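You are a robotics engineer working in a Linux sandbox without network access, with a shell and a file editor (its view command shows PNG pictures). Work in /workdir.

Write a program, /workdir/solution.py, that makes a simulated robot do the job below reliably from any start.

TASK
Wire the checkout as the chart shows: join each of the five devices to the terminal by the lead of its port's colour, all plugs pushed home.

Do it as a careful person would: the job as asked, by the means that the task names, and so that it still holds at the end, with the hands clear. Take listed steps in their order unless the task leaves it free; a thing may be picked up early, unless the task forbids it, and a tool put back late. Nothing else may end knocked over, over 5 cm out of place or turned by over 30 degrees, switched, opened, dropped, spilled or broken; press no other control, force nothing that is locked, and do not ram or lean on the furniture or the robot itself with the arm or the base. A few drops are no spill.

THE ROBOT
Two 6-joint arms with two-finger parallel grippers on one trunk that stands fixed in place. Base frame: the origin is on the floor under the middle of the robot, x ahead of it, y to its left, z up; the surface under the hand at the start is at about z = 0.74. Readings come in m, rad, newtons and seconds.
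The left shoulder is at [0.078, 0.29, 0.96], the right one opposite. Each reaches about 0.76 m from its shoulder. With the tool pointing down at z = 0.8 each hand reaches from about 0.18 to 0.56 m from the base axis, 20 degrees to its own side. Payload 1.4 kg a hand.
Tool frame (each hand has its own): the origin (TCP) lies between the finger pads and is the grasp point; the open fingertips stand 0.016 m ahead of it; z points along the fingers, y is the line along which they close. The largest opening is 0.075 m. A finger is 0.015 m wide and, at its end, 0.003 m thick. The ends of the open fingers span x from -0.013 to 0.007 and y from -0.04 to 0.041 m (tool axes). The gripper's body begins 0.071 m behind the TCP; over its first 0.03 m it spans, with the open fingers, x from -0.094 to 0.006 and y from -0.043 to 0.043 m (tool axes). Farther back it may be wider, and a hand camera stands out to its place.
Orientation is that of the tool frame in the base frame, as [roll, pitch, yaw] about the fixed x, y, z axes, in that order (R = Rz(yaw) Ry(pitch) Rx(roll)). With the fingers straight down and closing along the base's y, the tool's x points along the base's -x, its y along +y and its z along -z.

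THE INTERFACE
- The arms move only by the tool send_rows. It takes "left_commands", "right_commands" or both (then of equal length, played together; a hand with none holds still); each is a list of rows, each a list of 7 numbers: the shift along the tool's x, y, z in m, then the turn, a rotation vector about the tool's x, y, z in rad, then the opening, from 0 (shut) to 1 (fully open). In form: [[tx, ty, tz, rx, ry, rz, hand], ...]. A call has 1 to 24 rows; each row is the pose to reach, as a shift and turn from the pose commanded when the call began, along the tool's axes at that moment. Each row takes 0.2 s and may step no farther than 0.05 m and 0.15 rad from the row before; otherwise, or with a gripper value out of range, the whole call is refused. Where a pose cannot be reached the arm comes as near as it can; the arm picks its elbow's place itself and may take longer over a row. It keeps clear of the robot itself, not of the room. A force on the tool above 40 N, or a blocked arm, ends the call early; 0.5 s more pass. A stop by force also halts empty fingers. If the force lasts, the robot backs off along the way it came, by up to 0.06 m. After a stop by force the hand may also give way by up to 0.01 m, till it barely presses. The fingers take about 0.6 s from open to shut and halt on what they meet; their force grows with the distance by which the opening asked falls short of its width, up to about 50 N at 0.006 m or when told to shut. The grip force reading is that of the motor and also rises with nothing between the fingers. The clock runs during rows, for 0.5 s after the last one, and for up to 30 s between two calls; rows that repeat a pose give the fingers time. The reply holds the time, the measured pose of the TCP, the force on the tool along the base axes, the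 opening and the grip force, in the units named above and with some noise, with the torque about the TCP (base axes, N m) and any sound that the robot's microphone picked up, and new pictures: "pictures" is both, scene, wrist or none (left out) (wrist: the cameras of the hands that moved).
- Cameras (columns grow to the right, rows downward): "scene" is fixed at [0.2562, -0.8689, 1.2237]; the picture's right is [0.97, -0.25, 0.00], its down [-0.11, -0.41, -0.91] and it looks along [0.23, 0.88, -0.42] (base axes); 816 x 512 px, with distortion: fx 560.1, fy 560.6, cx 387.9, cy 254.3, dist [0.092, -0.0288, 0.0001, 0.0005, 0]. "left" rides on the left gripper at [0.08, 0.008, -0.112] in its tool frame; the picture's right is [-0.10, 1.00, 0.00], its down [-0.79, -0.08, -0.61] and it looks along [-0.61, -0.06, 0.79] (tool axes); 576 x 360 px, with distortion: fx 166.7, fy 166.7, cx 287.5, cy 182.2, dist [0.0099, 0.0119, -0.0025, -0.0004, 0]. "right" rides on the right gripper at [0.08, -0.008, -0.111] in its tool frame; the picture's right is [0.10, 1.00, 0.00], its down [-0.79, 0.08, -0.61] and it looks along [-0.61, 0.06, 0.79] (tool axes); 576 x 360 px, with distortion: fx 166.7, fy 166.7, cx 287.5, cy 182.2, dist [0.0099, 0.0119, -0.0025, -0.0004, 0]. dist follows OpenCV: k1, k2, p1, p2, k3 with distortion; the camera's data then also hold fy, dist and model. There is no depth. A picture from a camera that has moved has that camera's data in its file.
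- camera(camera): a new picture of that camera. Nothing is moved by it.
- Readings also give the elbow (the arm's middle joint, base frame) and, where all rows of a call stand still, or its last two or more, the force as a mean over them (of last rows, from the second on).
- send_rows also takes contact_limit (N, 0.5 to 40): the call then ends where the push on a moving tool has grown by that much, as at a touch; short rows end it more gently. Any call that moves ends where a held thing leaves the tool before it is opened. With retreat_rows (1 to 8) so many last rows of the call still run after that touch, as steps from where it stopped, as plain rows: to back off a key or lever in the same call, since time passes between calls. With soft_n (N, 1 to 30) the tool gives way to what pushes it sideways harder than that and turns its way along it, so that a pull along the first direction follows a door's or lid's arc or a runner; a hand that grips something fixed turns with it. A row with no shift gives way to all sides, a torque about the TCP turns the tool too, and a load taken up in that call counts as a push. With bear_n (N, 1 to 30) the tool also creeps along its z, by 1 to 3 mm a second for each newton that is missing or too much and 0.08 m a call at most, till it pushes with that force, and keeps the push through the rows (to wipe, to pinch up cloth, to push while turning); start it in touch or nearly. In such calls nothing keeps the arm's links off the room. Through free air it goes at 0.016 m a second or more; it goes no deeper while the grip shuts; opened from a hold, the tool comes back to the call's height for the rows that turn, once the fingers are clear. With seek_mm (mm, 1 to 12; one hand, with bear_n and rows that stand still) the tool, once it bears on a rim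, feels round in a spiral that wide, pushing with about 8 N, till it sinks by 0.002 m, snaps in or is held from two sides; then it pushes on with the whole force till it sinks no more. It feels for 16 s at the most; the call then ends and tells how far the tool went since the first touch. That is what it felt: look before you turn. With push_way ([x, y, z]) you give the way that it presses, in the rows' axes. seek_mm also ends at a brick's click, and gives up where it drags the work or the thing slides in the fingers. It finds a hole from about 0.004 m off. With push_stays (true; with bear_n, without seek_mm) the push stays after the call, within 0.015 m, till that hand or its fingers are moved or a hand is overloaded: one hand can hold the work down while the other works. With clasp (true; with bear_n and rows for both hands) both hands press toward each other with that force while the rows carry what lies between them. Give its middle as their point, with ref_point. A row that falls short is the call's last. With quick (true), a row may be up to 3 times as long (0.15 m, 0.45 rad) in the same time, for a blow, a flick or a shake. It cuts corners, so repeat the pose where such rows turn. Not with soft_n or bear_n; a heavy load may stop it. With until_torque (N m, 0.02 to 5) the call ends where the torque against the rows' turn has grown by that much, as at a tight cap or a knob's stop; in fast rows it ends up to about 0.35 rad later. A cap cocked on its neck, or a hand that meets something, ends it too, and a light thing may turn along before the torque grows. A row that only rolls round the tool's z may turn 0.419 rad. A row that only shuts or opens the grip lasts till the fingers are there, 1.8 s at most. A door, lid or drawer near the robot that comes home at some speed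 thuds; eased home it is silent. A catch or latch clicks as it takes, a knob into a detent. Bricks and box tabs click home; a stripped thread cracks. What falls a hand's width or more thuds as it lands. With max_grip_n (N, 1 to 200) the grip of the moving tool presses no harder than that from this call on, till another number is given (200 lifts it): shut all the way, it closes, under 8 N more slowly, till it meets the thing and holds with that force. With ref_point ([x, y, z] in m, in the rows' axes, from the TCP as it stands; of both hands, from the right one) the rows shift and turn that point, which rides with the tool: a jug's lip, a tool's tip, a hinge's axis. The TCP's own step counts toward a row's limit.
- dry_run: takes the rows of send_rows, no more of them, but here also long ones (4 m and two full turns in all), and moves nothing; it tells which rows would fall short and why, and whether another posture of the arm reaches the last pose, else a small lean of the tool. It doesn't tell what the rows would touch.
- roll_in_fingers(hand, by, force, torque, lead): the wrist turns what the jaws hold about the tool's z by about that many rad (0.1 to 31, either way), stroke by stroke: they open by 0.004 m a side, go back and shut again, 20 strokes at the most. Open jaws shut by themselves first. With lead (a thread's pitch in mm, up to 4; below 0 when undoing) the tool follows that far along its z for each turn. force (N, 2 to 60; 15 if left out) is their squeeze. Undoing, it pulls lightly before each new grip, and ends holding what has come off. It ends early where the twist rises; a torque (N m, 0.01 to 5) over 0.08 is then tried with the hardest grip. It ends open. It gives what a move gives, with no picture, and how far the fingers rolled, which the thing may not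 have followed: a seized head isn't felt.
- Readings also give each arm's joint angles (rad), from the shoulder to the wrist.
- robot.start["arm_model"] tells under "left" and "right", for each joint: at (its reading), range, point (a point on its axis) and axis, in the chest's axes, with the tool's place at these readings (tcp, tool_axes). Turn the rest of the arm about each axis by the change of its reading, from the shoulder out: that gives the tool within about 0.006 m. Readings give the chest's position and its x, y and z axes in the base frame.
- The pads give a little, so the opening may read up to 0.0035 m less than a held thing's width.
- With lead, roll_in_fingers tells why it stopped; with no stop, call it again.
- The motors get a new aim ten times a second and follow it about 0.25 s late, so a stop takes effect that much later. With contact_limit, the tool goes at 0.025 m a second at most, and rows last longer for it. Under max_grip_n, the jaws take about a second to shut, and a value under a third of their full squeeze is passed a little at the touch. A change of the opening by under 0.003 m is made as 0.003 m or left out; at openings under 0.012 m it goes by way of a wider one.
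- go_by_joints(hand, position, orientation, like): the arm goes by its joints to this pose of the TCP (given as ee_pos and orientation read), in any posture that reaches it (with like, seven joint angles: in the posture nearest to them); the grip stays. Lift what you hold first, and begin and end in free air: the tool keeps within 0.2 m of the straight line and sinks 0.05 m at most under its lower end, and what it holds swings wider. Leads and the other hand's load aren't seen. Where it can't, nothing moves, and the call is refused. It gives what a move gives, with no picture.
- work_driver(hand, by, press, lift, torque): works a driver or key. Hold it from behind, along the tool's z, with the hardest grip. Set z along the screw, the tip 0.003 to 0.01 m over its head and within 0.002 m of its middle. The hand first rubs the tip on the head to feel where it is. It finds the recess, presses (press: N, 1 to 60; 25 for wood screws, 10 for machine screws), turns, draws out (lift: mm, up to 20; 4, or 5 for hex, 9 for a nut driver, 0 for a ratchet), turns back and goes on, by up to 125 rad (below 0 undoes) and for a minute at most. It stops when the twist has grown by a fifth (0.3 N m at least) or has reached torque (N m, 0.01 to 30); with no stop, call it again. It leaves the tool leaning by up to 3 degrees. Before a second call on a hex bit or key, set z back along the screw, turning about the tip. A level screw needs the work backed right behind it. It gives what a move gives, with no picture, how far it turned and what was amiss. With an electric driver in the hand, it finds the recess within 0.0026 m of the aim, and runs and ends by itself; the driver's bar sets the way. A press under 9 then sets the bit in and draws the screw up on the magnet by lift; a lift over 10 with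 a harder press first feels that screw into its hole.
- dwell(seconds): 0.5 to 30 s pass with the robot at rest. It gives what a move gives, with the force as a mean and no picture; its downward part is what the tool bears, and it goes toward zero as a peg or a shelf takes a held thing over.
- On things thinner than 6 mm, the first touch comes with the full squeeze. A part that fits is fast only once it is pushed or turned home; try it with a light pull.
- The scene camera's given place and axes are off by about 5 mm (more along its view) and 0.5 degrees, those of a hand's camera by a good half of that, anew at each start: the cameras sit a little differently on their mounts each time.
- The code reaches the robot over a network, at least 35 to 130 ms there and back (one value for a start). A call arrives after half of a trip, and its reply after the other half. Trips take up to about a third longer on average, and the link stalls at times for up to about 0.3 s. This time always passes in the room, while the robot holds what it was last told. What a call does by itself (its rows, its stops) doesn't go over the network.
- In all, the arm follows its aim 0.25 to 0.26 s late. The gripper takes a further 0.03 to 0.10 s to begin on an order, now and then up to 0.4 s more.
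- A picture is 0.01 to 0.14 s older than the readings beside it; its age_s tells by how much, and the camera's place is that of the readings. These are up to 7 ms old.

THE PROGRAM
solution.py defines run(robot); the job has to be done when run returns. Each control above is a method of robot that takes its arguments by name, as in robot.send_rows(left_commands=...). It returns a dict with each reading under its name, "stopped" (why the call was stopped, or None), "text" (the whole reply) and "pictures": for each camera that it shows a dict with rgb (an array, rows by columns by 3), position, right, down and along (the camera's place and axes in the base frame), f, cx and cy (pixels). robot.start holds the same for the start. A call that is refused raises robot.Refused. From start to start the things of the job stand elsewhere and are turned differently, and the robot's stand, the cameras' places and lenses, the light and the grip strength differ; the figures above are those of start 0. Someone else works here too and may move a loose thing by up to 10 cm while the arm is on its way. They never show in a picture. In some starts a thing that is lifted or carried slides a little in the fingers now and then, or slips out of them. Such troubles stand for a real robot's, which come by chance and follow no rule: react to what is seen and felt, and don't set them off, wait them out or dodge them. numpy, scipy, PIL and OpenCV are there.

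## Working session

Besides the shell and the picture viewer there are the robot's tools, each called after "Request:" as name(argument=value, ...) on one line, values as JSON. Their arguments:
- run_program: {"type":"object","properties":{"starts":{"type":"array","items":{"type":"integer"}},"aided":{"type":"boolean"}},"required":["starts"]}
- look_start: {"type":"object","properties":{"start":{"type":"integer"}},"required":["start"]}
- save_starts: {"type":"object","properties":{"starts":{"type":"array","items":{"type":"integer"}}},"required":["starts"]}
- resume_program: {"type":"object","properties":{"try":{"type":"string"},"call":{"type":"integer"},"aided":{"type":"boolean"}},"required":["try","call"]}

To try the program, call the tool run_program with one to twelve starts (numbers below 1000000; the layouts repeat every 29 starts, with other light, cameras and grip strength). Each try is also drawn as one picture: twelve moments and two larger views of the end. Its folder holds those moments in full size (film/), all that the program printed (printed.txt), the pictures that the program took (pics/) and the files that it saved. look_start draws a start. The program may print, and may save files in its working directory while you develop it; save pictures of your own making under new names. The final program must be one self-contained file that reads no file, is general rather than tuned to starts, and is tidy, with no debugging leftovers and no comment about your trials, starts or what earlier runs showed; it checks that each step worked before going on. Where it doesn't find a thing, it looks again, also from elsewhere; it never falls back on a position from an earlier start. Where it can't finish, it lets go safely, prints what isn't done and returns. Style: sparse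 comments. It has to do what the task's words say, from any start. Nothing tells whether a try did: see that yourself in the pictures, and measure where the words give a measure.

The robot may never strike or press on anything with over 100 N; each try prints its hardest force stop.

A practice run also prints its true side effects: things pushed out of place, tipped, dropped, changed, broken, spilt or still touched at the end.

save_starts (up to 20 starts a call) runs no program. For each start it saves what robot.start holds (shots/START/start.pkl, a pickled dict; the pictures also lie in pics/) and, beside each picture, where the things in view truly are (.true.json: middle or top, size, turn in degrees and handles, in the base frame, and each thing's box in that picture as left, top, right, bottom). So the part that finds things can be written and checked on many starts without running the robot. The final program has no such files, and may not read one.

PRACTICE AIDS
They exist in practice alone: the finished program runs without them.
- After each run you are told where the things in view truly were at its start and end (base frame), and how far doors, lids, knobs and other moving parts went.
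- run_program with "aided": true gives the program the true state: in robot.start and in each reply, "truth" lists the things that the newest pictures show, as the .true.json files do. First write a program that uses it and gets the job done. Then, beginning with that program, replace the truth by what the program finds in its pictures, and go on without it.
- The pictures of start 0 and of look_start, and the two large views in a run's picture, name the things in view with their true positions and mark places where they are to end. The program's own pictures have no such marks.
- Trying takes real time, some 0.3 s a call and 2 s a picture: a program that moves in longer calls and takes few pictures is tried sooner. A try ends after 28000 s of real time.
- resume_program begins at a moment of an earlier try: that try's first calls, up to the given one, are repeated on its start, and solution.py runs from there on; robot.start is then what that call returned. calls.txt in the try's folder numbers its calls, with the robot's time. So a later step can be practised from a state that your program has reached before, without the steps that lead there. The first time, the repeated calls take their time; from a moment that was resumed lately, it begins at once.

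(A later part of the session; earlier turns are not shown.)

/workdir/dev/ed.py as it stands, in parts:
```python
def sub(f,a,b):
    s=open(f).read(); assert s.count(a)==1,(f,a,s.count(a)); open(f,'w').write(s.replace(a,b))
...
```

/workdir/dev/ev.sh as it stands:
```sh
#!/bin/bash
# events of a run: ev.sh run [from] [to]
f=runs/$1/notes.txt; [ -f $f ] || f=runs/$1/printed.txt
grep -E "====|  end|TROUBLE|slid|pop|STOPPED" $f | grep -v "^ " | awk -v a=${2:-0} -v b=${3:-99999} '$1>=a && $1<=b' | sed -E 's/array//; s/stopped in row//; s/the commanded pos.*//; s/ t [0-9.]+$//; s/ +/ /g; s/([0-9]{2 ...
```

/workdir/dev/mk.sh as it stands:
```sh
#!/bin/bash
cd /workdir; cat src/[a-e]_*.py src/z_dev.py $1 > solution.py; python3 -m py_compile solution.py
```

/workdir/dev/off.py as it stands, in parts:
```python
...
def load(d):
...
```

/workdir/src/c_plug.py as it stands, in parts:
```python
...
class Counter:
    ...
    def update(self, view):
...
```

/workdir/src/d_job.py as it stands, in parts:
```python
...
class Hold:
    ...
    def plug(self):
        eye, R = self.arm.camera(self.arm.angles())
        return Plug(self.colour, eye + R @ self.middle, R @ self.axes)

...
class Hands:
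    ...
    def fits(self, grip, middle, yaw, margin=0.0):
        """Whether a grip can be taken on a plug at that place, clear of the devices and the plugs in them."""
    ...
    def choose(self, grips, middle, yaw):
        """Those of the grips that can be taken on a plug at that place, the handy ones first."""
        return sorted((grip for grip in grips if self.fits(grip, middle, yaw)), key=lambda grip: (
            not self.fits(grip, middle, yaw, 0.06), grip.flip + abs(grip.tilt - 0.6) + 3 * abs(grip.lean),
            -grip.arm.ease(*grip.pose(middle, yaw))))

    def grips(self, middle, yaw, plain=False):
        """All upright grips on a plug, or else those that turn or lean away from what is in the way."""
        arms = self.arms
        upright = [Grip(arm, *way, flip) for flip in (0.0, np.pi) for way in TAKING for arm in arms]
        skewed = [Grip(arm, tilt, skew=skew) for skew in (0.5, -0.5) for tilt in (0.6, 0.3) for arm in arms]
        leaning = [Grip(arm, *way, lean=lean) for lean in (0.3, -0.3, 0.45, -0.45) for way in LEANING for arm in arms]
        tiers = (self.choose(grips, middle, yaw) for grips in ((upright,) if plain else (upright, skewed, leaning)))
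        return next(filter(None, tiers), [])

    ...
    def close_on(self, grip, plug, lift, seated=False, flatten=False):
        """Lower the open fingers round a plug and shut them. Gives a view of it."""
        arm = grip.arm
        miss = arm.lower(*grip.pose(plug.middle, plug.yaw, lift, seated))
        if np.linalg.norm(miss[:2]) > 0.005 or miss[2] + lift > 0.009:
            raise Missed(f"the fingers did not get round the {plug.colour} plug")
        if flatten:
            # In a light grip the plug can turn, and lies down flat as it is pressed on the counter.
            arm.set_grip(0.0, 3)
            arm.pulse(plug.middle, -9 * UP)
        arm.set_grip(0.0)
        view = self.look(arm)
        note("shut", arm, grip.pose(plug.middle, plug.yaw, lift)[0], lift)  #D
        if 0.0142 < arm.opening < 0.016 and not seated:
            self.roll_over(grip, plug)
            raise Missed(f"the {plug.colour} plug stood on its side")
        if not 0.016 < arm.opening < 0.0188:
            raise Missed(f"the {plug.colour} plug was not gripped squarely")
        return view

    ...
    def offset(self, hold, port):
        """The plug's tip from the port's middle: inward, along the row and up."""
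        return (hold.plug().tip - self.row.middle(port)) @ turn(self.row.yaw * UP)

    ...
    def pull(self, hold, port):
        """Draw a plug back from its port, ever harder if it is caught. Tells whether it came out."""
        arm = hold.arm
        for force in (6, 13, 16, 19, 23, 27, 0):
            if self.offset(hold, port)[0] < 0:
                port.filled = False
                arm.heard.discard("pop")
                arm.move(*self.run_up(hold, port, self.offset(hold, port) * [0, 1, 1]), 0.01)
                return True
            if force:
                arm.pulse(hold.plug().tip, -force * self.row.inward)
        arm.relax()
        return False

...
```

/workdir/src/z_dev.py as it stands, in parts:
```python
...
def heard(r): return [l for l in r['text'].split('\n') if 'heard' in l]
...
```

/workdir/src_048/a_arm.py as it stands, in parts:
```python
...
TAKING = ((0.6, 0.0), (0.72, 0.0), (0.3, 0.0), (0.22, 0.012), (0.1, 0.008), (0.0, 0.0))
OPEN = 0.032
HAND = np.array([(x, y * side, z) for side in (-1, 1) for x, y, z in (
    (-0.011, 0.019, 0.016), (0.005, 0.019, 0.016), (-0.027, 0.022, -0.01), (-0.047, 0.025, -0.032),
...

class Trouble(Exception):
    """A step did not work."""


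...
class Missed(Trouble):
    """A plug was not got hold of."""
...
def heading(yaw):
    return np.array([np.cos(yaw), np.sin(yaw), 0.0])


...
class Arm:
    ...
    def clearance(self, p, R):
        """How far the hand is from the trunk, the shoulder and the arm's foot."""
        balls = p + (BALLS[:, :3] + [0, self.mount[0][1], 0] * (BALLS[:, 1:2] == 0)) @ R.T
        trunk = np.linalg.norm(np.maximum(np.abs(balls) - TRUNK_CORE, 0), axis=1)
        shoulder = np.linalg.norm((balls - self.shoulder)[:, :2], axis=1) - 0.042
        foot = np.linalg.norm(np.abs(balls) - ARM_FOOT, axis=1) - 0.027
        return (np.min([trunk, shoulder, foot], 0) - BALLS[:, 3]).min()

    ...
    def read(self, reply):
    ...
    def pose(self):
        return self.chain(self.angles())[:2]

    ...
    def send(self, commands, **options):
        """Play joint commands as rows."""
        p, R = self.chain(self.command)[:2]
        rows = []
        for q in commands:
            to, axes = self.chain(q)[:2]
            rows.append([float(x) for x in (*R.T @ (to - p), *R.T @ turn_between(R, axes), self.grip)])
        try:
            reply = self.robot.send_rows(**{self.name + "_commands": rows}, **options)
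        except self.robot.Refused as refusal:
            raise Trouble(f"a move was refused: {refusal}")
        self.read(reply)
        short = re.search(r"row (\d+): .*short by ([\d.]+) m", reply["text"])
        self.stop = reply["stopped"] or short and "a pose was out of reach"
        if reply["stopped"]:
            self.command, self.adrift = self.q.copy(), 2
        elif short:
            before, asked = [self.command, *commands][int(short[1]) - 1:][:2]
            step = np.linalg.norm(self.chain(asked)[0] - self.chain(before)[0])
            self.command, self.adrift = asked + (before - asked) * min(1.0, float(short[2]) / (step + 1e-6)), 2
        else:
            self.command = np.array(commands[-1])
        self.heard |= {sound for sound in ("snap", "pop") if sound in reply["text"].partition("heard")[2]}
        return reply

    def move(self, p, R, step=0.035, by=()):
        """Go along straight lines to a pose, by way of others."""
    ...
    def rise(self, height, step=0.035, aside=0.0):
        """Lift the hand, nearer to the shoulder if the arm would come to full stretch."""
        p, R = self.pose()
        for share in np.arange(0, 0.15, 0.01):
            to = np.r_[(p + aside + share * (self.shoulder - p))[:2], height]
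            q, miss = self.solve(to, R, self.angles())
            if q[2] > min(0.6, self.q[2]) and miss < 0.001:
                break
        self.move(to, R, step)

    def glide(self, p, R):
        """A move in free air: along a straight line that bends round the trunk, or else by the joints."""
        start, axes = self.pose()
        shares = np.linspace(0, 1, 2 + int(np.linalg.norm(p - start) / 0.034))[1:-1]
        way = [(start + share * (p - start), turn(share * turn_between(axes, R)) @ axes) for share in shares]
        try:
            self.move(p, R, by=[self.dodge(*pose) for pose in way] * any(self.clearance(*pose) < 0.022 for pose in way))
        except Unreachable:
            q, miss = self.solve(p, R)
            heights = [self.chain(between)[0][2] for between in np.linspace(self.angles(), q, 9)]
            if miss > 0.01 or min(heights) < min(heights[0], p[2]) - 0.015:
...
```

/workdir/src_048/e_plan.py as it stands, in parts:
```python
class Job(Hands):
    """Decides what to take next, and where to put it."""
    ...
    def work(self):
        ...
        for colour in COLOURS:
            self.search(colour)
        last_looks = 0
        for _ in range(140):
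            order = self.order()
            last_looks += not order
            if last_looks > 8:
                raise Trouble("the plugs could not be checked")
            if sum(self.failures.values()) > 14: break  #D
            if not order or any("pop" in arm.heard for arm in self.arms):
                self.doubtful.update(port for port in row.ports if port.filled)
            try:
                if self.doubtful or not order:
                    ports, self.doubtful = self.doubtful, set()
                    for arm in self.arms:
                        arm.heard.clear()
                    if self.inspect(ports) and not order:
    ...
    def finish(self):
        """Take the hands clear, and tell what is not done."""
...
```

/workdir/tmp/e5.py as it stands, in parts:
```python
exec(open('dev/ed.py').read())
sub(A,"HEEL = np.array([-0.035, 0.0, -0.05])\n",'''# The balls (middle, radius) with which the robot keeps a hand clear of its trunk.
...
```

```bash
cd /workdir && cat > tmp/p.py <<'EOF'
exec(open('dev/ed.py').read())
sub(D, '''        if not 0.016 < arm.opening < 0.0188:
            raise Missed(f"the {plug.colour} plug was not gripped squarely")''',
'''        if not 0.016 < arm.opening < 0.0178:
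            raise Missed(f"the {plug.colour} plug was gripped askew, or along with a cable")''')
sub(D, '''        arm = hold.arm
        for force in (6, 13, 16, 19, 23, 27, 0):
            if self.offset(hold, port)[0] < 0:
                port.filled = False
                arm.heard.discard("pop")
''', '''        arm, heard = hold.arm, set(hold.arm.heard)
        for force in (6, 13, 16, 19, 23, 27, 0):
            if self.offset(hold, port)[0] < 0:
                port.filled, arm.heard = False, heard
''')
sub(D, '''for skew in (0.5, -0.5) for tilt in (0.6, 0.3) for arm in arms]''',
'''for skew in SKEWS for tilt in (0.6, 0.72, 0.3) for arm in arms]''')
sub(D, '''            not self.fits(grip, middle, yaw, 0.06), grip.flip + abs(grip.tilt - 0.6) + 3 * abs(grip.lean),
''', '''            not self.fits(grip, middle, yaw, 0.06),
            grip.flip + abs(grip.tilt - 0.6) + 3 * abs(grip.lean) + abs(grip.skew),
''')
sub(A, '''OPEN = 0.032
''', '''SKEWS = (0.5, -0.5, 0.6, -0.6)
OPEN = 0.032
''')
sub(A, '''                break
        self.move(to, R, step)
''', '''                break
        try:
            self.move(to, R, step)
        except Trouble:
            if self.stop != OUT_OF_REACH:
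                raise
            # The trunk is in the way: sidestep first.
            p = self.pose()[0]
            away = max((0.025 * heading(yaw) for yaw in np.arange(0, 2 * np.pi, 0.4)),
                       key=lambda way: self.clearance(p + way, R))
            self.move(to + away, R, step, [(p + away, R)])
''')
sub(A, '''short and "a pose was out of reach"''', '''short and OUT_OF_REACH''')
sub(A, '''

class Trouble(Exception):''', '''OUT_OF_REACH = "a pose was out of reach"


class Trouble(Exception):''')
EOF
python3 tmp/p.py && sed -n 64,76p src/a_arm.py; ls dev/*.py | tr '\n' ' '; grep -l "resume\|load(" dev/m*.py dev/r*.py 2>/dev/null | head
```

```text
ARM_FOOT = np.array([0.06, 0.36, 0.85])
STIFFNESS = np.array([80.0, 80.0, 80.0, 10.0, 10.0, 10.0])
DRAG = np.array([0.004, 0.013, 0.009, 0.008, 0.005, 0.005])
# Expected errors of an arm: joint offsets, sag, play, and the camera's turn and shift on its mount.
ARM_MEAN = np.r_[np.zeros(7), 0.001, np.zeros(16)]
ARM_SPREAD = np.r_[[0.02] * 3, [0.05] * 3, 1e-4, 0.0005, 0.0005, 0.004, 0.01, 0.01,
                   [0.003] * 6, [0.004] * 3, [0.003] * 3]
SLACK = np.array([0.001, 0.001, 0.0015, 0.002, 0.003, 0.003])
OUT_OF_REACH = "a pose was out of reach"


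class Trouble(Exception):
    """A step did not work."""
dev/ba0.py dev/ba1.py dev/base.py dev/c1.py dev/c2.py dev/c3.py dev/c4.py dev/c5.py dev/e1.py dev/e2.py dev/ed.py dev/f1.py dev/f2.py dev/f3.py dev/g0.py dev/g1.py dev/g2.py dev/g3.py dev/g4.py dev/g5.py dev/g6.py dev/g7.py dev/g8.py dev/h1.py dev/h2.py dev/i1.py dev/i2.py dev/i3.py dev/i4.py dev/i5.py dev/i6.py dev/j1.py dev/k1.py dev/l1.py dev/l2.py dev/l3.py dev/lay.py dev/lint.py dev/m.py dev/off.py dev/p1.py dev/plot.py dev/r1.py dev/reach.py dev/s1.py dev/s2.py dev/s3.py dev/sh.py dev/sheet.py dev/t1.py dev/t2.py dev/t3.py dev/t4.py dev/t5.py dev/t6.py dev/u1.py dev/u10.py dev/u11.py dev/u12.py dev/u13.py dev/u14.py dev/u15.py dev/u2.py dev/u3.py dev/u4.py dev/u5.py dev/u6.py dev/u7.py dev/u8.py dev/u9.py dev/v1.py dev/v2.py dev/vis0.py dev/w1.py dev/w2.py dev/w3.py dev/w4.py dev/x1.py dev/x10.py dev/x11.py dev/x2.py dev/x3.py dev/x4.py dev/x5.py dev/x6.py dev/x7.py dev/x8.py dev/x9.py dev/y1.py dev/y2.py dev/y3.py dev/y4.py dev/y5.py dev/y6.py dev/y7.py dev/zoom.py dev/r1.py
dev/reach.py
```

```bash
cd /workdir && cat dev/r1.py | head -40; tail -3 runs/049_start343/calls.txt
```

```text
import pickle,glob,sys,numpy as np
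from scipy.spatial.transform import Rotation as Ro
np.set_printoptions(precision=3,suppress=True,linewidth=170)
for d in sorted(glob.glob(sys.argv[1])):
    try: D=pickle.load(open(d+'/log.pkl','rb'))
    except Exception: continue
    for r in D['log'][1:]:
        for k in r:
            if 'out of reach' in k:
                s=k.split()[0]; R=Ro.from_euler('xyz',r[s+'_orientation']).as_matrix(); p=np.array(r[s+'_ee_pos'])
                print(d[5:],r['call'],s,len(r['args'][s+'_commands']),r[k][:95],'p',p,'cam',p+R@[0.08,0,-0.112],np.array(r[s+'_joint angles']))
1351 1806.5 s send_rows
1352 1807.3 s send_rows
1353 1808.1 s send_rows
```

```bash
cd /workdir && cat > dev/m_esc.py <<'EOF'
def run(robot):
    D = pickle.load(open('/workdir/runs/049_start343/log.pkl', 'rb'))
    now = robot.start
    class Rb:
        start = D['log'][0]; Refused = robot.Refused
        def send_rows(s, **k):
            r = robot.send_rows(**k); print(r['left_ee_pos'], r['stopped'], r['text'].partition('can: ')[2][:90].split('\n')[0]); return r
    global note
    note = lambda *a: None
    job = Job(Rb())
    for a, x in zip(job.arms, D['arms']):
        rb = a.robot; a.__dict__.update(x); a.robot = rb; a.read(now); a.command = a.q.copy(); a.adrift = 2
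    job.active = job.arms[0]
    job.finish()
EOF
dev/mk.sh dev/m_esc.py
```

```text
(no output)
```

Request:
resume_program(try="049_start343", call=1352, aided=true)

```text
start 343: the program ran to its end; ended at 1812 s after 3 calls; force stops 0; side effects: none; picture: runs/050_start343/film.png
truly, at the start (base frame, m): blue lead middle [0.251, 0.365, 0.743]; blue plug middle [0.243, 0.429, 0.748], turned -49.0 degrees; blue plug middle [0.314, 0.348, 0.748], turned -49.0 degrees; red lead middle [0.331, 0.223, 0.743]; red plug middle [0.305, 0.283, 0.748], turned -34.0 degrees; red plug middle [0.395, 0.223, 0.748], turned -34.0 degrees; green lead middle [0.122, 0.524, 0.743]; green plug middle [0.102, 0.585, 0.748], turned -39.0 degrees; green plug middle [0.186, 0.517, 0.748], turned -39.0 degrees; yellow lead middle [0.481, -0.008, 0.743]; yellow plug middle [0.499, 0.053, 0.748], turned -74.0 degrees; yellow plug middle [0.528, -0.051, 0.748], turned -74.0 degrees; white lead middle [0.483, 0.141, 0.743]; white plug middle [0.454, 0.199, 0.748], turned -29.0 degrees; white plug middle [0.549, 0.147, 0.748], turned -29.0 degrees; orange t-shirt middle [0.756, -0.104, 0.766], its own corners (two of the hem, then the upper outer ends) [[0.749, -0.086, 0.741], [0.732, -0.151, 0.741], [0.721, -0.192, 0.745], [0.76, -0.005, 0.741]], the middle of its top edge [0.675, -0.185, 0.741], 24% lying open
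truly, at the end (base frame, m): blue lead middle [0.24, 0.4, 0.766]; blue plug middle [0.371, 0.352, 0.774], turned -46.0 degrees; blue plug middle [0.223, 0.499, 0.775], turned -44.0 degrees; red lead middle [0.291, 0.372, 0.774]; red plug middle [0.344, 0.376, 0.774], turned -45.0 degrees; red plug middle [0.294, 0.426, 0.774], turned -45.0 degrees; green lead middle [0.426, 0.228, 0.758]; green plug middle [0.42, 0.299, 0.775], turned -47.0 degrees; green plug middle [0.498, 0.222, 0.774], turned -44.0 degrees; yellow lead middle [0.46, 0.199, 0.759]; yellow plug middle [0.351, 0.279, 0.752], turned 156.0 degrees; yellow plug middle [0.554, 0.165, 0.774], turned -44.0 degrees; white lead middle [0.5, 0.157, 0.762]; white plug middle [0.448, 0.275, 0.774], turned -45.0 degrees; white plug middle [0.613, 0.111, 0.774], turned -46.0 degrees; wiring chart middle [0.584, 0.541, 0.873], turned -46.0 degrees
[0.3147, 0.2566, 0.7863] None row 1 (row 1: the arm would meet the robot's body; short by 0.028 m and 0.0 rad)
[0.3376, 0.2588, 0.8775] None 
[0.3247, 0.3338, 0.9742] None 
Not wired: the red, blue, green, yellow, white lead.
```

```bash
cd /workdir && sed -i 's/sum(self.failures.values()) > 14: break/sum(self.failures.values()) > 24: break/' src/e_plan.py && dev/mk.sh dev/m.py
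```

```text
(no output)
```

Request:
run_program(starts=[459,488,517,546,575,604,633,662,384,413,442,471], aided=true)

```text
start 459: the program ran to its end; ended at 748 s after 604 calls; force stops 0; side effects: none; picture: runs/051_start459/film.png
truly, at the start (base frame, m): blue lead middle [0.251, 0.365, 0.743]; blue plug middle [0.243, 0.429, 0.748], turned -49.0 degrees; blue plug middle [0.314, 0.348, 0.748], turned -49.0 degrees; red lead middle [0.331, 0.223, 0.743]; red plug middle [0.305, 0.283, 0.748], turned -34.0 degrees; red plug middle [0.395, 0.223, 0.748], turned -34.0 degrees; green lead middle [0.122, 0.524, 0.743]; green plug middle [0.102, 0.585, 0.748], turned -39.0 degrees; green plug middle [0.186, 0.517, 0.748], turned -39.0 degrees; yellow lead middle [0.481, -0.008, 0.743]; yellow plug middle [0.499, 0.053, 0.748], turned -74.0 degrees; yellow plug middle [0.528, -0.051, 0.748], turned -74.0 degrees; white lead middle [0.483, 0.141, 0.743]; white plug middle [0.454, 0.199, 0.748], turned -29.0 degrees; white plug middle [0.549, 0.147, 0.748], turned -29.0 degrees; wiring chart middle [0.584, 0.541, 0.873], turned -46.0 degrees
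truly, at the end (base frame, m): blue lead middle [0.24, 0.399, 0.765]; blue plug middle [0.371, 0.352, 0.774], turned -45.0 degrees; blue plug middle [0.223, 0.499, 0.774], turned -45.0 degrees; red lead middle [0.292, 0.372, 0.772]; red plug middle [0.344, 0.376, 0.774], turned -45.0 degrees; red plug middle [0.294, 0.425, 0.774], turned -44.0 degrees; green lead middle [0.431, 0.235, 0.761]; green plug middle [0.421, 0.299, 0.774], turned -45.0 degrees; green plug middle [0.498, 0.222, 0.774], turned -45.0 degrees; yellow lead middle [0.441, 0.211, 0.766]; yellow plug middle [0.395, 0.324, 0.774], turned -44.0 degrees; yellow plug middle [0.554, 0.166, 0.774], turned -47.0 degrees; white lead middle [0.495, 0.157, 0.766]; white plug middle [0.448, 0.275, 0.774], turned -45.0 degrees; white plug middle [0.612, 0.111, 0.774], turned -46.0 degrees; wiring chart middle [0.584, 0.541, 0.873], turned -46.0 degrees
All ten plugs are home.
cpu 40.681480929 FILLED 10 {'red': 0, 'blue': 0, 'green': 0, 'yellow': 0, 'white': 0}

start 488: the program ran to its end; ended at 883 s after 703 calls; force stops 0; side effects: none; picture: runs/051_start488/film.png
truly, at the start (base frame, m): blue lead middle [0.251, 0.365, 0.743]; blue plug middle [0.243, 0.429, 0.748], turned -49.0 degrees; blue plug middle [0.314, 0.348, 0.748], turned -49.0 degrees; red lead middle [0.331, 0.223, 0.743]; red plug middle [0.305, 0.283, 0.748], turned -34.0 degrees; red plug middle [0.395, 0.223, 0.748], turned -34.0 degrees; green lead middle [0.122, 0.524, 0.743]; green plug middle [0.102, 0.585, 0.748], turned -39.0 degrees; green plug middle [0.186, 0.517, 0.748], turned -39.0 degrees; yellow lead middle [0.481, -0.008, 0.743]; yellow plug middle [0.499, 0.053, 0.748], turned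 -74.0 degrees; yellow plug middle [0.528, -0.051, 0.748], turned -74.0 degrees; white lead middle [0.483, 0.141, 0.743]; white plug middle [0.454, 0.199, 0.748], turned -29.0 degrees; white plug middle [0.549, 0.147, 0.748], turned -29.0 degrees; wiring chart middle [0.584, 0.541, 0.873], turned -46.0 degrees
truly, at the end (base frame, m): blue lead middle [0.241, 0.393, 0.77]; blue plug middle [0.371, 0.352, 0.774], turned -46.0 degrees; blue plug middle [0.223, 0.499, 0.775], turned -44.0 degrees; red lead middle [0.289, 0.371, 0.777]; red plug middle [0.344, 0.376, 0.774], turned -46.0 degrees; red plug middle [0.294, 0.425, 0.774], turned -44.0 degrees; green lead middle [0.431, 0.235, 0.761]; green plug middle [0.421, 0.299, 0.775], turned -45.0 degrees; green plug middle [0.498, 0.222, 0.774], turned -45.0 degrees; yellow lead middle [0.441, 0.211, 0.766]; yellow plug middle [0.395, 0.324, 0.774], turned -44.0 degrees; yellow plug middle [0.554, 0.166, 0.774], turned -46.0 degrees; white lead middle [0.495, 0.157, 0.767]; white plug middle [0.448, 0.275, 0.774], turned -45.0 degrees; white plug middle [0.612, 0.111, 0.774], turned -46.0 degrees; wiring chart middle [0.584, 0.541, 0.873], turned -46.0 degrees
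All ten plugs are home.
cpu 46.619400725 FILLED 10 {'red': 1, 'blue': 2, 'green': 0, 'yellow': 0, 'white': 0}

start 517: the program ran to its end; ended at 931 s after 741 calls; force stops 0; side effects: none; picture: runs/051_start517/film.png
truly, at the start (base frame, m): blue lead middle [0.251, 0.365, 0.743]; blue plug middle [0.243, 0.429, 0.748], turned -49.0 degrees; blue plug middle [0.314, 0.348, 0.748], turned -49.0 degrees; red lead middle [0.331, 0.223, 0.743]; red plug middle [0.305, 0.283, 0.748], turned -34.0 degrees; red plug middle [0.395, 0.223, 0.748], turned -34.0 degrees; green lead middle [0.122, 0.524, 0.743]; green plug middle [0.102, 0.585, 0.748], turned -39.0 degrees; green plug middle [0.186, 0.517, 0.748], turned -39.0 degrees; yellow lead middle [0.481, -0.008, 0.743]; yellow plug middle [0.499, 0.053, 0.748], turned -74.0 degrees; yellow plug middle [0.528, -0.051, 0.748], turned -74.0 degrees; white lead middle [0.483, 0.141, 0.743]; white plug middle [0.454, 0.199, 0.748], turned -29.0 degrees; white plug middle [0.549, 0.147, 0.748], turned -29.0 degrees; wiring chart middle [0.584, 0.541, 0.873], turned -46.0 degrees
truly, at the end (base frame, m): blue lead middle [0.241, 0.399, 0.764]; blue plug middle [0.371, 0.352, 0.774], turned -45.0 degrees; blue plug middle [0.224, 0.499, 0.774], turned -45.0 degrees; red lead middle [0.257, 0.359, 0.762]; red plug middle [0.344, 0.376, 0.774], turned -45.0 degrees; red plug middle [0.294, 0.426, 0.774], turned -44.0 degrees; green lead middle [0.432, 0.233, 0.761]; green plug middle [0.421, 0.299, 0.774], turned -45.0 degrees; green plug middle [0.498, 0.222, 0.774], turned -45.0 degrees; yellow lead middle [0.442, 0.205, 0.769]; yellow plug middle [0.395, 0.324, 0.774], turned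 -44.0 degrees; yellow plug middle [0.554, 0.166, 0.774], turned -46.0 degrees; white lead middle [0.495, 0.157, 0.765]; white plug middle [0.448, 0.275, 0.774], turned -45.0 degrees; white plug middle [0.613, 0.111, 0.774], turned -45.0 degrees; wiring chart middle [0.584, 0.541, 0.873], turned -46.0 degrees
A look at the counter failed: the left arm was stopped: stopped in row 9 (left hand): the held thing left the tool; the commanded pose is now the measured one
All ten plugs are home.
cpu 51.366510075 FILLED 10 {'red': 0, 'blue': 0, 'green': 2, 'yellow': 0, 'white': 0}

start 546: the program ran to its end; ended at 3209 s after 2201 calls; force stops 0; side effects: none; picture: runs/051_start546/film.png
truly, at the start (base frame, m): blue lead middle [0.251, 0.365, 0.743]; blue plug middle [0.243, 0.429, 0.748], turned -49.0 degrees; blue plug middle [0.314, 0.348, 0.748], turned -49.0 degrees; red lead middle [0.331, 0.223, 0.743]; red plug middle [0.305, 0.283, 0.748], turned -34.0 degrees; red plug middle [0.395, 0.223, 0.748], turned -34.0 degrees; green lead middle [0.122, 0.524, 0.743]; green plug middle [0.102, 0.585, 0.748], turned -39.0 degrees; green plug middle [0.186, 0.517, 0.748], turned -39.0 degrees; yellow lead middle [0.481, -0.008, 0.743]; yellow plug middle [0.499, 0.053, 0.748], turned -74.0 degrees; yellow plug middle [0.528, -0.051, 0.748], turned -74.0 degrees; white lead middle [0.483, 0.141, 0.743]; white plug middle [0.454, 0.199, 0.748], turned -29.0 degrees; white plug middle [0.549, 0.147, 0.748], turned -29.0 degrees; wiring chart middle [0.584, 0.541, 0.873], turned -46.0 degrees
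truly, at the end (base frame, m): blue lead middle [0.179, 0.13, 0.694]; blue plug middle [0.261, 0.231, 0.753], turned 40.0 degrees; blue plug middle [0.158, 0.096, 0.536], turned 24.0 degrees; red lead middle [0.257, 0.361, 0.761]; red plug middle [0.344, 0.375, 0.774], turned -45.0 degrees; red plug middle [0.294, 0.426, 0.775], turned -46.0 degrees; green lead middle [0.431, 0.235, 0.761]; green plug middle [0.421, 0.299, 0.774], turned -44.0 degrees; green plug middle [0.498, 0.222, 0.774], turned -45.0 degrees; yellow lead middle [0.441, 0.212, 0.765]; yellow plug middle [0.395, 0.325, 0.774], turned -45.0 degrees; yellow plug middle [0.554, 0.166, 0.774], turned -47.0 degrees; white lead middle [0.495, 0.157, 0.766]; white plug middle [0.448, 0.275, 0.774], turned -45.0 degrees; white plug middle [0.612, 0.111, 0.774], turned -46.0 degrees
CRASH RuntimeError('cap')
cpu 708.791782469 FILLED 8 {'red': 0, 'blue': 12, 'green': 0, 'yellow': 0, 'white': 0}

start 575: the program ran to its end; ended at 748 s after 622 calls; force stops 0; side effects: none; picture: runs/051_start575/film.png
truly, at the start (base frame, m): blue lead middle [0.251, 0.365, 0.743]; blue plug middle [0.243, 0.429, 0.748], turned -49.0 degrees; blue plug middle [0.314, 0.348, 0.748], turned -49.0 degrees; red lead middle [0.331, 0.223, 0.743]; red plug middle [0.305, 0.283, 0.748], turned -34.0 degrees; red plug middle [0.395, 0.223, 0.748], turned -34.0 degrees; green lead middle [0.122, 0.524, 0.743]; green plug middle [0.102, 0.585, 0.748], turned -39.0 degrees; green plug middle [0.186, 0.517, 0.748], turned -39.0 degrees; yellow lead middle [0.481, -0.008, 0.743]; yellow plug middle [0.499, 0.053, 0.748], turned -74.0 degrees; yellow plug middle [0.528, -0.051, 0.748], turned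 -74.0 degrees; white lead middle [0.483, 0.141, 0.743]; white plug middle [0.454, 0.199, 0.748], turned -29.0 degrees; white plug middle [0.549, 0.147, 0.748], turned -29.0 degrees; wiring chart middle [0.584, 0.541, 0.873], turned -46.0 degrees
truly, at the end (base frame, m): blue lead middle [0.24, 0.399, 0.766]; blue plug middle [0.371, 0.352, 0.774], turned -45.0 degrees; blue plug middle [0.223, 0.499, 0.774], turned -45.0 degrees; red lead middle [0.29, 0.372, 0.776]; red plug middle [0.344, 0.376, 0.774], turned -45.0 degrees; red plug middle [0.294, 0.426, 0.774], turned -45.0 degrees; green lead middle [0.43, 0.236, 0.761]; green plug middle [0.421, 0.299, 0.774], turned -45.0 degrees; green plug middle [0.498, 0.222, 0.774], turned -45.0 degrees; yellow lead middle [0.442, 0.211, 0.765]; yellow plug middle [0.395, 0.324, 0.774], turned -44.0 degrees; yellow plug middle [0.554, 0.166, 0.774], turned -46.0 degrees; white lead middle [0.495, 0.157, 0.766]; white plug middle [0.448, 0.275, 0.774], turned -45.0 degrees; white plug middle [0.612, 0.111, 0.774], turned -46.0 degrees; wiring chart middle [0.584, 0.541, 0.873], turned -46.0 degrees
All ten plugs are home.
cpu 39.316634052 FILLED 10 {'red': 0, 'blue': 0, 'green': 0, 'yellow': 0, 'white': 0}

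start 604: the program ran to its end; ended at 1117 s after 928 calls; force stops 0; side effects: none; picture: runs/051_start604/film.png
truly, at the start (base frame, m): blue lead middle [0.251, 0.365, 0.743]; blue plug middle [0.243, 0.429, 0.748], turned -49.0 degrees; blue plug middle [0.314, 0.348, 0.748], turned -49.0 degrees; red lead middle [0.331, 0.223, 0.743]; red plug middle [0.305, 0.283, 0.748], turned -34.0 degrees; red plug middle [0.395, 0.223, 0.748], turned -34.0 degrees; green lead middle [0.122, 0.524, 0.743]; green plug middle [0.102, 0.585, 0.748], turned -39.0 degrees; green plug middle [0.186, 0.517, 0.748], turned -39.0 degrees; yellow lead middle [0.481, -0.008, 0.743]; yellow plug middle [0.499, 0.053, 0.748], turned -74.0 degrees; yellow plug middle [0.528, -0.051, 0.748], turned -74.0 degrees; white lead middle [0.483, 0.141, 0.743]; white plug middle [0.454, 0.199, 0.748], turned -29.0 degrees; white plug middle [0.549, 0.147, 0.748], turned -29.0 degrees; wiring chart middle [0.584, 0.541, 0.873], turned -46.0 degrees
truly, at the end (base frame, m): blue lead middle [0.241, 0.403, 0.765]; blue plug middle [0.371, 0.352, 0.774], turned -46.0 degrees; blue plug middle [0.223, 0.498, 0.775], turned -44.0 degrees; red lead middle [0.29, 0.373, 0.773]; red plug middle [0.344, 0.376, 0.774], turned -45.0 degrees; red plug middle [0.294, 0.426, 0.774], turned -46.0 degrees; green lead middle [0.43, 0.234, 0.76]; green plug middle [0.421, 0.299, 0.774], turned -45.0 degrees; green plug middle [0.497, 0.222, 0.774], turned -46.0 degrees; yellow lead middle [0.442, 0.211, 0.77]; yellow plug middle [0.395, 0.324, 0.774], turned -44.0 degrees; yellow plug middle [0.554, 0.166, 0.774], turned -47.0 degrees; white lead middle [0.495, 0.155,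 0.77]; white plug middle [0.448, 0.275, 0.774], turned -45.0 degrees; white plug middle [0.613, 0.111, 0.774], turned -45.0 degrees; wiring chart middle [0.584, 0.541, 0.873], turned -46.0 degrees
All ten plugs are home.
cpu 63.90242832 FILLED 10 {'red': 0, 'blue': 1, 'green': 1, 'yellow': 0, 'white': 2}

start 633: the program ran to its end; ended at 773 s after 620 calls; force stops 0; side effects: none; picture: runs/051_start633/film.png
truly, at the start (base frame, m): blue lead middle [0.251, 0.365, 0.743]; blue plug middle [0.243, 0.429, 0.748], turned -49.0 degrees; blue plug middle [0.314, 0.348, 0.748], turned -49.0 degrees; red lead middle [0.331, 0.223, 0.743]; red plug middle [0.305, 0.283, 0.748], turned -34.0 degrees; red plug middle [0.395, 0.223, 0.748], turned -34.0 degrees; green lead middle [0.122, 0.524, 0.743]; green plug middle [0.102, 0.585, 0.748], turned -39.0 degrees; green plug middle [0.186, 0.517, 0.748], turned -39.0 degrees; yellow lead middle [0.481, -0.008, 0.743]; yellow plug middle [0.499, 0.053, 0.748], turned -74.0 degrees; yellow plug middle [0.528, -0.051, 0.748], turned -74.0 degrees; white lead middle [0.483, 0.141, 0.743]; white plug middle [0.454, 0.199, 0.748], turned -29.0 degrees; white plug middle [0.549, 0.147, 0.748], turned -29.0 degrees; wiring chart middle [0.584, 0.541, 0.873], turned -46.0 degrees
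truly, at the end (base frame, m): blue lead middle [0.24, 0.398, 0.767]; blue plug middle [0.371, 0.352, 0.774], turned -46.0 degrees; blue plug middle [0.223, 0.499, 0.774], turned -44.0 degrees; red lead middle [0.291, 0.372, 0.774]; red plug middle [0.344, 0.376, 0.774], turned -46.0 degrees; red plug middle [0.294, 0.426, 0.774], turned -44.0 degrees; green lead middle [0.431, 0.235, 0.761]; green plug middle [0.421, 0.299, 0.774], turned -45.0 degrees; green plug middle [0.498, 0.222, 0.774], turned -45.0 degrees; yellow lead middle [0.441, 0.212, 0.765]; yellow plug middle [0.395, 0.324, 0.774], turned -44.0 degrees; yellow plug middle [0.554, 0.166, 0.774], turned -47.0 degrees; white lead middle [0.494, 0.157, 0.767]; white plug middle [0.448, 0.275, 0.774], turned -45.0 degrees; white plug middle [0.612, 0.111, 0.774], turned -46.0 degrees; wiring chart middle [0.584, 0.541, 0.873], turned -46.0 degrees
All ten plugs are home.
cpu 40.83670093 FILLED 10 {'red': 0, 'blue': 0, 'green': 0, 'yellow': 0, 'white': 0}

start 662: the program ran to its end; ended at 886 s after 717 calls; force stops 0; side effects: none; picture: runs/051_start662/film.png
truly, at the start (base frame, m): blue lead middle [0.251, 0.365, 0.743]; blue plug middle [0.243, 0.429, 0.748], turned -49.0 degrees; blue plug middle [0.314, 0.348, 0.748], turned -49.0 degrees; red lead middle [0.331, 0.223, 0.743]; red plug middle [0.305, 0.283, 0.748], turned -34.0 degrees; red plug middle [0.395, 0.223, 0.748], turned -34.0 degrees; green lead middle [0.122, 0.524, 0.743]; green plug middle [0.186, 0.517, 0.748], turned -39.0 degrees; yellow lead middle [0.481, -0.008, 0.743]; yellow plug middle [0.499, 0.053, 0.748], turned -74.0 degrees; yellow plug middle [0.528, -0.051, 0.748], turned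 -74.0 degrees; white lead middle [0.483, 0.141, 0.743]; white plug middle [0.454, 0.199, 0.748], turned -29.0 degrees; white plug middle [0.549, 0.147, 0.748], turned -29.0 degrees; wiring chart middle [0.584, 0.541, 0.873], turned -46.0 degrees; orange t-shirt middle [0.756, -0.104, 0.766], its own corners (two of the hem, then the upper outer ends) [[0.749, -0.086, 0.741], [0.732, -0.151, 0.741], [0.721, -0.192, 0.745], [0.76, -0.005, 0.741]], the middle of its top edge [0.675, -0.185, 0.741], 24% lying open
truly, at the end (base frame, m): blue lead middle [0.241, 0.398, 0.763]; blue plug middle [0.371, 0.352, 0.774], turned -46.0 degrees; red lead middle [0.292, 0.373, 0.772]; red plug middle [0.344, 0.376, 0.774], turned -45.0 degrees; green lead middle [0.431, 0.235, 0.761]; green plug middle [0.421, 0.299, 0.775], turned -45.0 degrees; green plug middle [0.498, 0.222, 0.774], turned -45.0 degrees; yellow lead middle [0.441, 0.211, 0.766]; yellow plug middle [0.395, 0.325, 0.774], turned -45.0 degrees; yellow plug middle [0.554, 0.166, 0.774], turned -46.0 degrees; white lead middle [0.495, 0.157, 0.766]; white plug middle [0.448, 0.275, 0.774], turned -45.0 degrees; white plug middle [0.612, 0.111, 0.774], turned -46.0 degrees; wiring chart middle [0.584, 0.541, 0.873], turned -46.0 degrees
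All ten plugs are home.
cpu 44.07476855 FILLED 10 {'red': 0, 'blue': 1, 'green': 0, 'yellow': 0, 'white': 0}

start 384: the program ran to its end; ended at 2201 s after 1553 calls; force stops 1, the hardest at 64 N; side effects: none; picture: runs/051_start384/film.png
truly, at the start (base frame, m): blue lead middle [0.284, 0.407, 0.743]; blue plug middle [0.28, 0.472, 0.748], turned -52.0 degrees; blue plug middle [0.346, 0.386, 0.748], turned -52.0 degrees; red lead middle [0.401, 0.29, 0.743]; red plug middle [0.386, 0.353, 0.748], turned -44.0 degrees; red plug middle [0.464, 0.279, 0.748], turned -43.0 degrees; green lead middle [0.147, 0.518, 0.743]; green plug middle [0.164, 0.58, 0.748], turned -72.0 degrees; green plug middle [0.197, 0.477, 0.748], turned -72.0 degrees; yellow lead middle [0.678, 0.075, 0.743]; yellow plug middle [0.632, 0.12, 0.748], turned -13.0 degrees; yellow plug middle [0.738, 0.1, 0.748], turned -9.0 degrees; white lead middle [0.53, 0.177, 0.743]; white plug middle [0.509, 0.238, 0.748], turned -37.0 degrees; white plug middle [0.596, 0.173, 0.748], turned -37.0 degrees
truly, at the end (base frame, m): blue lead middle [0.248, 0.283, 0.745]; blue plug middle [0.237, 0.392, 0.75], turned 35.0 degrees; blue plug middle [0.232, 0.205, 0.75], turned -133.0 degrees; red lead middle [0.31, 0.348, 0.766]; red plug middle [0.371, 0.33, 0.764], turned 132.0 degrees; red plug middle [0.329, 0.461, 0.774], turned -45.0 degrees; green lead middle [0.442, 0.292, 0.764]; green plug middle [0.361, 0.326, 0.748], turned -71.0 degrees; green plug middle [0.532, 0.258, 0.774], turned -49.0 degrees; yellow lead middle [0.361, 0.301, 0.756]; yellow plug middle [0.328, 0.31, 0.749], turned -120.0 degrees; yellow plug middle [0.461, 0.31, 0.755],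 turned 135.0 degrees; white lead middle [0.521, 0.206, 0.769]; white plug middle [0.483, 0.31, 0.774], turned -45.0 degrees; white plug middle [0.648, 0.146, 0.774], turned -46.0 degrees; wiring chart middle [0.624, 0.553, 0.873], turned -48.0 degrees
Not wired: the red, blue, yellow lead.
cpu 214.795339619 FILLED 5 {'red': 10, 'blue': 8, 'green': 0, 'yellow': 7, 'white': 0}

start 413: the program ran to its end; ended at 2405 s after 1648 calls; force stops 0; side effects: none; picture: runs/051_start413/film.png
truly, at the start (base frame, m): blue lead middle [0.284, 0.407, 0.743]; blue plug middle [0.28, 0.472, 0.748], turned -52.0 degrees; blue plug middle [0.346, 0.386, 0.748], turned -52.0 degrees; red lead middle [0.401, 0.29, 0.743]; red plug middle [0.386, 0.353, 0.748], turned -44.0 degrees; red plug middle [0.464, 0.279, 0.748], turned -43.0 degrees; green lead middle [0.147, 0.518, 0.743]; green plug middle [0.164, 0.58, 0.748], turned -72.0 degrees; green plug middle [0.197, 0.477, 0.748], turned -72.0 degrees; yellow lead middle [0.678, 0.075, 0.743]; yellow plug middle [0.632, 0.12, 0.748], turned -13.0 degrees; yellow plug middle [0.738, 0.1, 0.748], turned -9.0 degrees; white lead middle [0.53, 0.177, 0.743]; white plug middle [0.509, 0.238, 0.748], turned -37.0 degrees; white plug middle [0.596, 0.173, 0.748], turned -37.0 degrees; wiring chart middle [0.624, 0.553, 0.873], turned -48.0 degrees
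truly, at the end (base frame, m): blue lead middle [0.274, 0.409, 0.764]; blue plug middle [0.406, 0.387, 0.774], turned -45.0 degrees; blue plug middle [0.259, 0.534, 0.774], turned -44.0 degrees; red lead middle [0.329, 0.411, 0.77]; red plug middle [0.379, 0.411, 0.773], turned -46.0 degrees; red plug middle [0.328, 0.46, 0.773], turned -46.0 degrees; green lead middle [0.488, 0.242, 0.759]; green plug middle [0.457, 0.333, 0.774], turned -40.0 degrees; green plug middle [0.531, 0.258, 0.774], turned 131.0 degrees; yellow lead middle [0.501, 0.199, 0.757]; yellow plug middle [0.486, 0.309, 0.751], turned 131.0 degrees; yellow plug middle [0.485, 0.266, 0.755], turned 177.0 degrees; white lead middle [0.524, 0.186, 0.762]; white plug middle [0.482, 0.31, 0.774], turned -45.0 degrees; white plug middle [0.648, 0.146, 0.774], turned -45.0 degrees; wiring chart middle [0.624, 0.553, 0.873], turned -48.0 degrees
Not wired: the yellow lead.
cpu 439.035802476 FILLED 8 {'red': 5, 'blue': 0, 'green': 6, 'yellow': 14, 'white': 0}

start 442: the program ran to its end; ended at 1203 s after 956 calls; force stops 0; side effects: none; picture: runs/051_start442/film.png
truly, at the start (base frame, m): blue lead middle [0.284, 0.407, 0.743]; blue plug middle [0.28, 0.472, 0.748], turned -52.0 degrees; blue plug middle [0.346, 0.386, 0.748], turned -52.0 degrees; red lead middle [0.401, 0.29, 0.743]; red plug middle [0.386, 0.353, 0.748], turned -44.0 degrees; red plug middle [0.464, 0.279, 0.748], turned -43.0 degrees; green lead middle [0.147, 0.518, 0.743]; green plug middle [0.164, 0.58, 0.748], turned -72.0 degrees; green plug middle [0.197, 0.477, 0.748], turned -72.0 degrees; yellow lead middle [0.678, 0.075, 0.743]; yellow plug middle [0.632, 0.12, 0.748], turned -13.0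 degrees; yellow plug middle [0.738, 0.1, 0.748], turned -9.0 degrees; white lead middle [0.53, 0.177, 0.743]; white plug middle [0.509, 0.238, 0.748], turned -37.0 degrees; white plug middle [0.596, 0.173, 0.748], turned -37.0 degrees; wiring chart middle [0.624, 0.553, 0.873], turned -48.0 degrees
truly, at the end (base frame, m): blue lead middle [0.275, 0.439, 0.764]; blue plug middle [0.406, 0.387, 0.774], turned -46.0 degrees; red lead middle [0.329, 0.409, 0.772]; red plug middle [0.38, 0.411, 0.774], turned -45.0 degrees; green lead middle [0.463, 0.269, 0.76]; green plug middle [0.455, 0.334, 0.775], turned -46.0 degrees; green plug middle [0.533, 0.257, 0.774], turned -45.0 degrees; yellow lead middle [0.477, 0.246, 0.766]; yellow plug middle [0.431, 0.359, 0.774], turned -43.0 degrees; yellow plug middle [0.59, 0.201, 0.774], turned -45.0 degrees; white lead middle [0.53, 0.192, 0.767]; white plug middle [0.483, 0.311, 0.774], turned -45.0 degrees; white plug middle [0.648, 0.146, 0.774], turned -45.0 degrees; wiring chart middle [0.624, 0.553, 0.873], turned -48.0 degrees
All ten plugs are home.
cpu 84.541121591 FILLED 10 {'red': 0, 'blue': 0, 'green': 1, 'yellow': 0, 'white': 0}

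start 471: the program ran to its end; ended at 1281 s after 982 calls; force stops 0; side effects: none; picture: runs/051_start471/film.png
truly, at the start (base frame, m): blue lead middle [0.284, 0.407, 0.743]; blue plug middle [0.28, 0.472, 0.748], turned -52.0 degrees; blue plug middle [0.346, 0.386, 0.748], turned -52.0 degrees; red lead middle [0.401, 0.29, 0.743]; red plug middle [0.386, 0.353, 0.748], turned -44.0 degrees; red plug middle [0.464, 0.279, 0.748], turned -43.0 degrees; green lead middle [0.147, 0.518, 0.743]; green plug middle [0.164, 0.58, 0.748], turned -72.0 degrees; green plug middle [0.197, 0.477, 0.748], turned -72.0 degrees; yellow lead middle [0.678, 0.075, 0.743]; yellow plug middle [0.632, 0.12, 0.748], turned -13.0 degrees; yellow plug middle [0.738, 0.1, 0.748], turned -9.0 degrees; white lead middle [0.53, 0.177, 0.743]; white plug middle [0.509, 0.238, 0.748], turned -37.0 degrees; white plug middle [0.596, 0.173, 0.748], turned -37.0 degrees; wiring chart middle [0.624, 0.553, 0.873], turned -48.0 degrees
truly, at the end (base frame, m): blue lead middle [0.276, 0.439, 0.764]; blue plug middle [0.406, 0.387, 0.774], turned -45.0 degrees; blue plug middle [0.259, 0.534, 0.774], turned -45.0 degrees; red lead middle [0.328, 0.409, 0.77]; red plug middle [0.38, 0.411, 0.774], turned -45.0 degrees; green lead middle [0.465, 0.268, 0.759]; green plug middle [0.456, 0.334, 0.775], turned -45.0 degrees; green plug middle [0.533, 0.257, 0.774], turned -43.0 degrees; yellow lead middle [0.476, 0.246, 0.765]; yellow plug middle [0.431, 0.359, 0.773], turned -45.0 degrees; yellow plug middle [0.589, 0.201, 0.774], turned -47.0 degrees; white lead middle [0.531, 0.192, 0.766]; white plug middle [0.483, 0.311, 0.774], turned -44.0 degrees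; white plug middle [0.648, 0.146, 0.774], turned -46.0 degrees; wiring chart middle [0.624, 0.553, 0.873], turned -48.0 degrees
All ten plugs are home.
cpu 82.56430572 FILLED 10 {'red': 1, 'blue': 0, 'green': 1, 'yellow': 0, 'white': 0}
```

```bash
cd /workdir; dev/ev.sh 051_start546 200 900 | grep -v "slid\| end " | head -50
```

```text
210 wire yellow [-171 184] -63 left 0.6 -> -282.2
246 shift red [-98 159] -8 right 0.6 -> (([-370, 176 ]), -29)
275 shift blue [13 59] -3 left 0.6 -> (([-242, 176 ]), 0)
301 shift green [224 24 ] 8 left 0.6 s -> (([-82, 112 ]), 0)
327 wire green [-83 115] 2 left 0.6 -> -203.8
367 wire green [-67 107] 53 left 0.23 -> -94.9
413 shift blue [-108 209] 22 right 0.6 -> (([-114, 160 ]), 0)
440 wire blue [-116 163] -3 left 0.6 -> -23.4
478 wire blue [-211 159] -62 left 0.23 -> 185.6
511 STOPPED 10 (left hand): the arm was blocked (hand on something 
524 STOPPED 10 (left hand): the arm was blocked (hand on something 
541 STOPPED 10 (left hand): the arm was blocked (hand on something 
554 STOPPED short row 2 (row 2: the arm would meet the robot's body; short by 0.007 m and 0.035 rad)
567 TROUBLE the blue plug did not go in
570 wire blue [-76 130] -12 left 0.23 -> 185.8
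586 TROUBLE the blue plug was gripped askew, or along with a cable
588 wire blue [-86 119] -26 left 0.23 -> 185.7
591 wire blue [-83 116] -1 left 0.23 -> 185.7
593 TROUBLE the blue plug is not where it was seen
598 drag blue left 0.0 [-0.0739 0.1868] -0.36 [0.0686 0.0412]
614 shift blue [-77 203 ] -83 left 0.22 -> (([-50, 128 ]), 0)
629 TROUBLE the blue plug stood on its side
632 shift blue [-77 200] -81 left 0.22 -> (([-82, 160 ]), 0)
647 TROUBLE the blue plug stood on its side
652 drag blue left 0.0 [-0.0486 0.1996] -0.55 [0. 0.058]
668 wire blue [-69 241] -114 left 0.23 -> 185.4
683 TROUBLE the blue plug stood on its side
683 wire red [-138 168] 22 left 0.6 -> 12.3
722 wire red [-89 150] -68 left 0.23 -> 83.2
771 wire blue [-23 14] 0 left 0.6 -> -23.9
783 ['heard: pop']
803 wire blue [-34 176] 21 left 0.6 -> -24.1
853 TROUBLE no blue plug was found
870 drag blue left 0.0 [-0.0296 0.2228] 3.84 [0.071 -0.05 ]
897 TROUBLE no blue plug was found
```

```bash
cd /workdir && dev/ev.sh 051_start384 0 1150 | grep -v "slid\| end " | head -80
```

```text
43 shift red [-127 49] 2 left 0.6 -> (([-40, 144 ]), 0)
69 shift yellow [-357 43] 32 left 0.6 l -> (([-360, 144 ]), 0)
91 TROUBLE the fingers did not get round the yellow plug
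97 shift yellow [-361 40] 33 left 0.6 l -> (([-392, 160 ]), 0)
112 TROUBLE the yellow plug was gripped askew, or along with a cable
121 drag yellow left 0.72 [-0.3978 0.0873] -0.83 [0.0622 0.0503]
140 shift yellow [-277 108] 59 left 0.3 f -> (([-280, 160 ]), 0)
177 wire white [-266 56] -7 left 0.6 r -> -352.2
216 wire white [-231 63] 19 left 0.6 -> -119.0
252 shift red [-16 70] -50 left 0.6 -> (([-72, 192 ]), 0)
280 wire yellow [-275 159] 15 left 0.6 -> -47.1
319 wire yellow [-183 209] -69 left 0.6 -> -272.3
358 shift red [-106 174] -89 left 0.6 -> (([-360, 176 ]), -29)
384 shift blue [31 59] -7 left 0.6 -> (([-232, 176 ]), 0)
411 shift green [200 98] -28 left 0.1 -> (([-72, 112 ]), 0)
446 wire green [-71 119] 3 left 0.6 -> -192.1
483 wire green [-55 109] 54 left 0.23 -> -83.1
519 wire blue [-95 213] 26 left 0.6 -> -11.1
555 wire blue [-127 131] -71 left 0.23 -> 198.3
604 TROUBLE the red plug cannot be moved
607 drag red left 0.6 [-0.3881 0.2236] 2.35 [0.0794 0.01 ]
627 shift red [-279 224] 80 left 0.6 f -> (([-264, 224 ]), 0)
656 wire red [-262 222] 0 left 0.6 -> 24.4
698 wire red [-51 75] 21 left 0.6 -> 95.5
701 shift red [-53 83] -159 left 0.1 -> (([-24, 112 ]), -57)
718 ['heard: pop']
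727 TROUBLE the left arm fell short
742 wire yellow [-55 105 ] 43 left 0.6 -> -47.5
779 TROUBLE the red plug cannot be moved
781 drag red left 0.6 [-0.0683 0.0912] -0.78 [0.045 0.0662]
796 TROUBLE the left arm fell short
800 TROUBLE the red plug cannot be moved
802 drag red left 0.6 [0.0051 0.0831] -0.71 [0.0787 0.0143]
816 TROUBLE the left arm fell short
820 shift red [-23 45] -131 left 0.1 l -> (([-24, 112 ]), -29)
830 ['heard: pop']
831 TROUBLE the fingers did not get round the red plug
844 wire red [24 21] 0 left 0.6 -> 24.7
860 STOPPED 10 (left hand): the arm was blocked; 
864 wire white [-352 16] 0 left 0.6 r -> -352.6
885 shift blue [-17 22 ] -74 left 0.6 l -> (([-24, 80 ]), 0)
893 TROUBLE the blue plug is not where it was seen
897 shift blue [-16 22] -74 left 0.72 s -> (([-40, 144 ]), 0)
905 TROUBLE the blue plug is not where it was seen
911 drag blue left 0.3 [0.1202 0.0789] -0.55 [-0.0749 0.0281]
928 TROUBLE the blue plug cannot be moved
930 drag blue left 0.0 [0.087 0.0883] 2.78 [0.0027 0.08 ]
946 wire blue [21 58] -34 left 0.72 -> -11.3
957 STOPPED 3 (left hand): the force on the tool passed its limit a
960 TROUBLE the left arm was stopped: 3 (left hand): the force on the tool passed its limit at 64 N (the readi
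971 wire blue [26 36] -33 left 0.6 -> -11.3
981 TROUBLE the fingers did not get round the blue plug
985 TROUBLE the blue plug cannot be moved
987 drag blue left 0.0 [0.0971 0.1225] 3.95 [-0.0267 0.0754]
1002 wire blue [198 14] 0 left 0.23 -> 198.5
1014 ['heard: pop']
1026 wire red [25 14] 0 left 0.6 -> 25.0
1039 TROUBLE the red plug was gripped askew, or along with a cable
1045 drag red left 0.6 [-0.0203 0.0931] -1.05 [0.0318 0.0734]
1063 wire red [-37 84] -13 left 0.6 -> 96.1
1077 ['heard: pop, pop']
1107 wire red [24 18] 0 left 0.6 -> 24.9
1123 TROUBLE the red plug was gripped askew, or along with a cable
1133 shift yellow [-172 74] -145 left 0.22 -> (([-168, 112 ]), -57)
```

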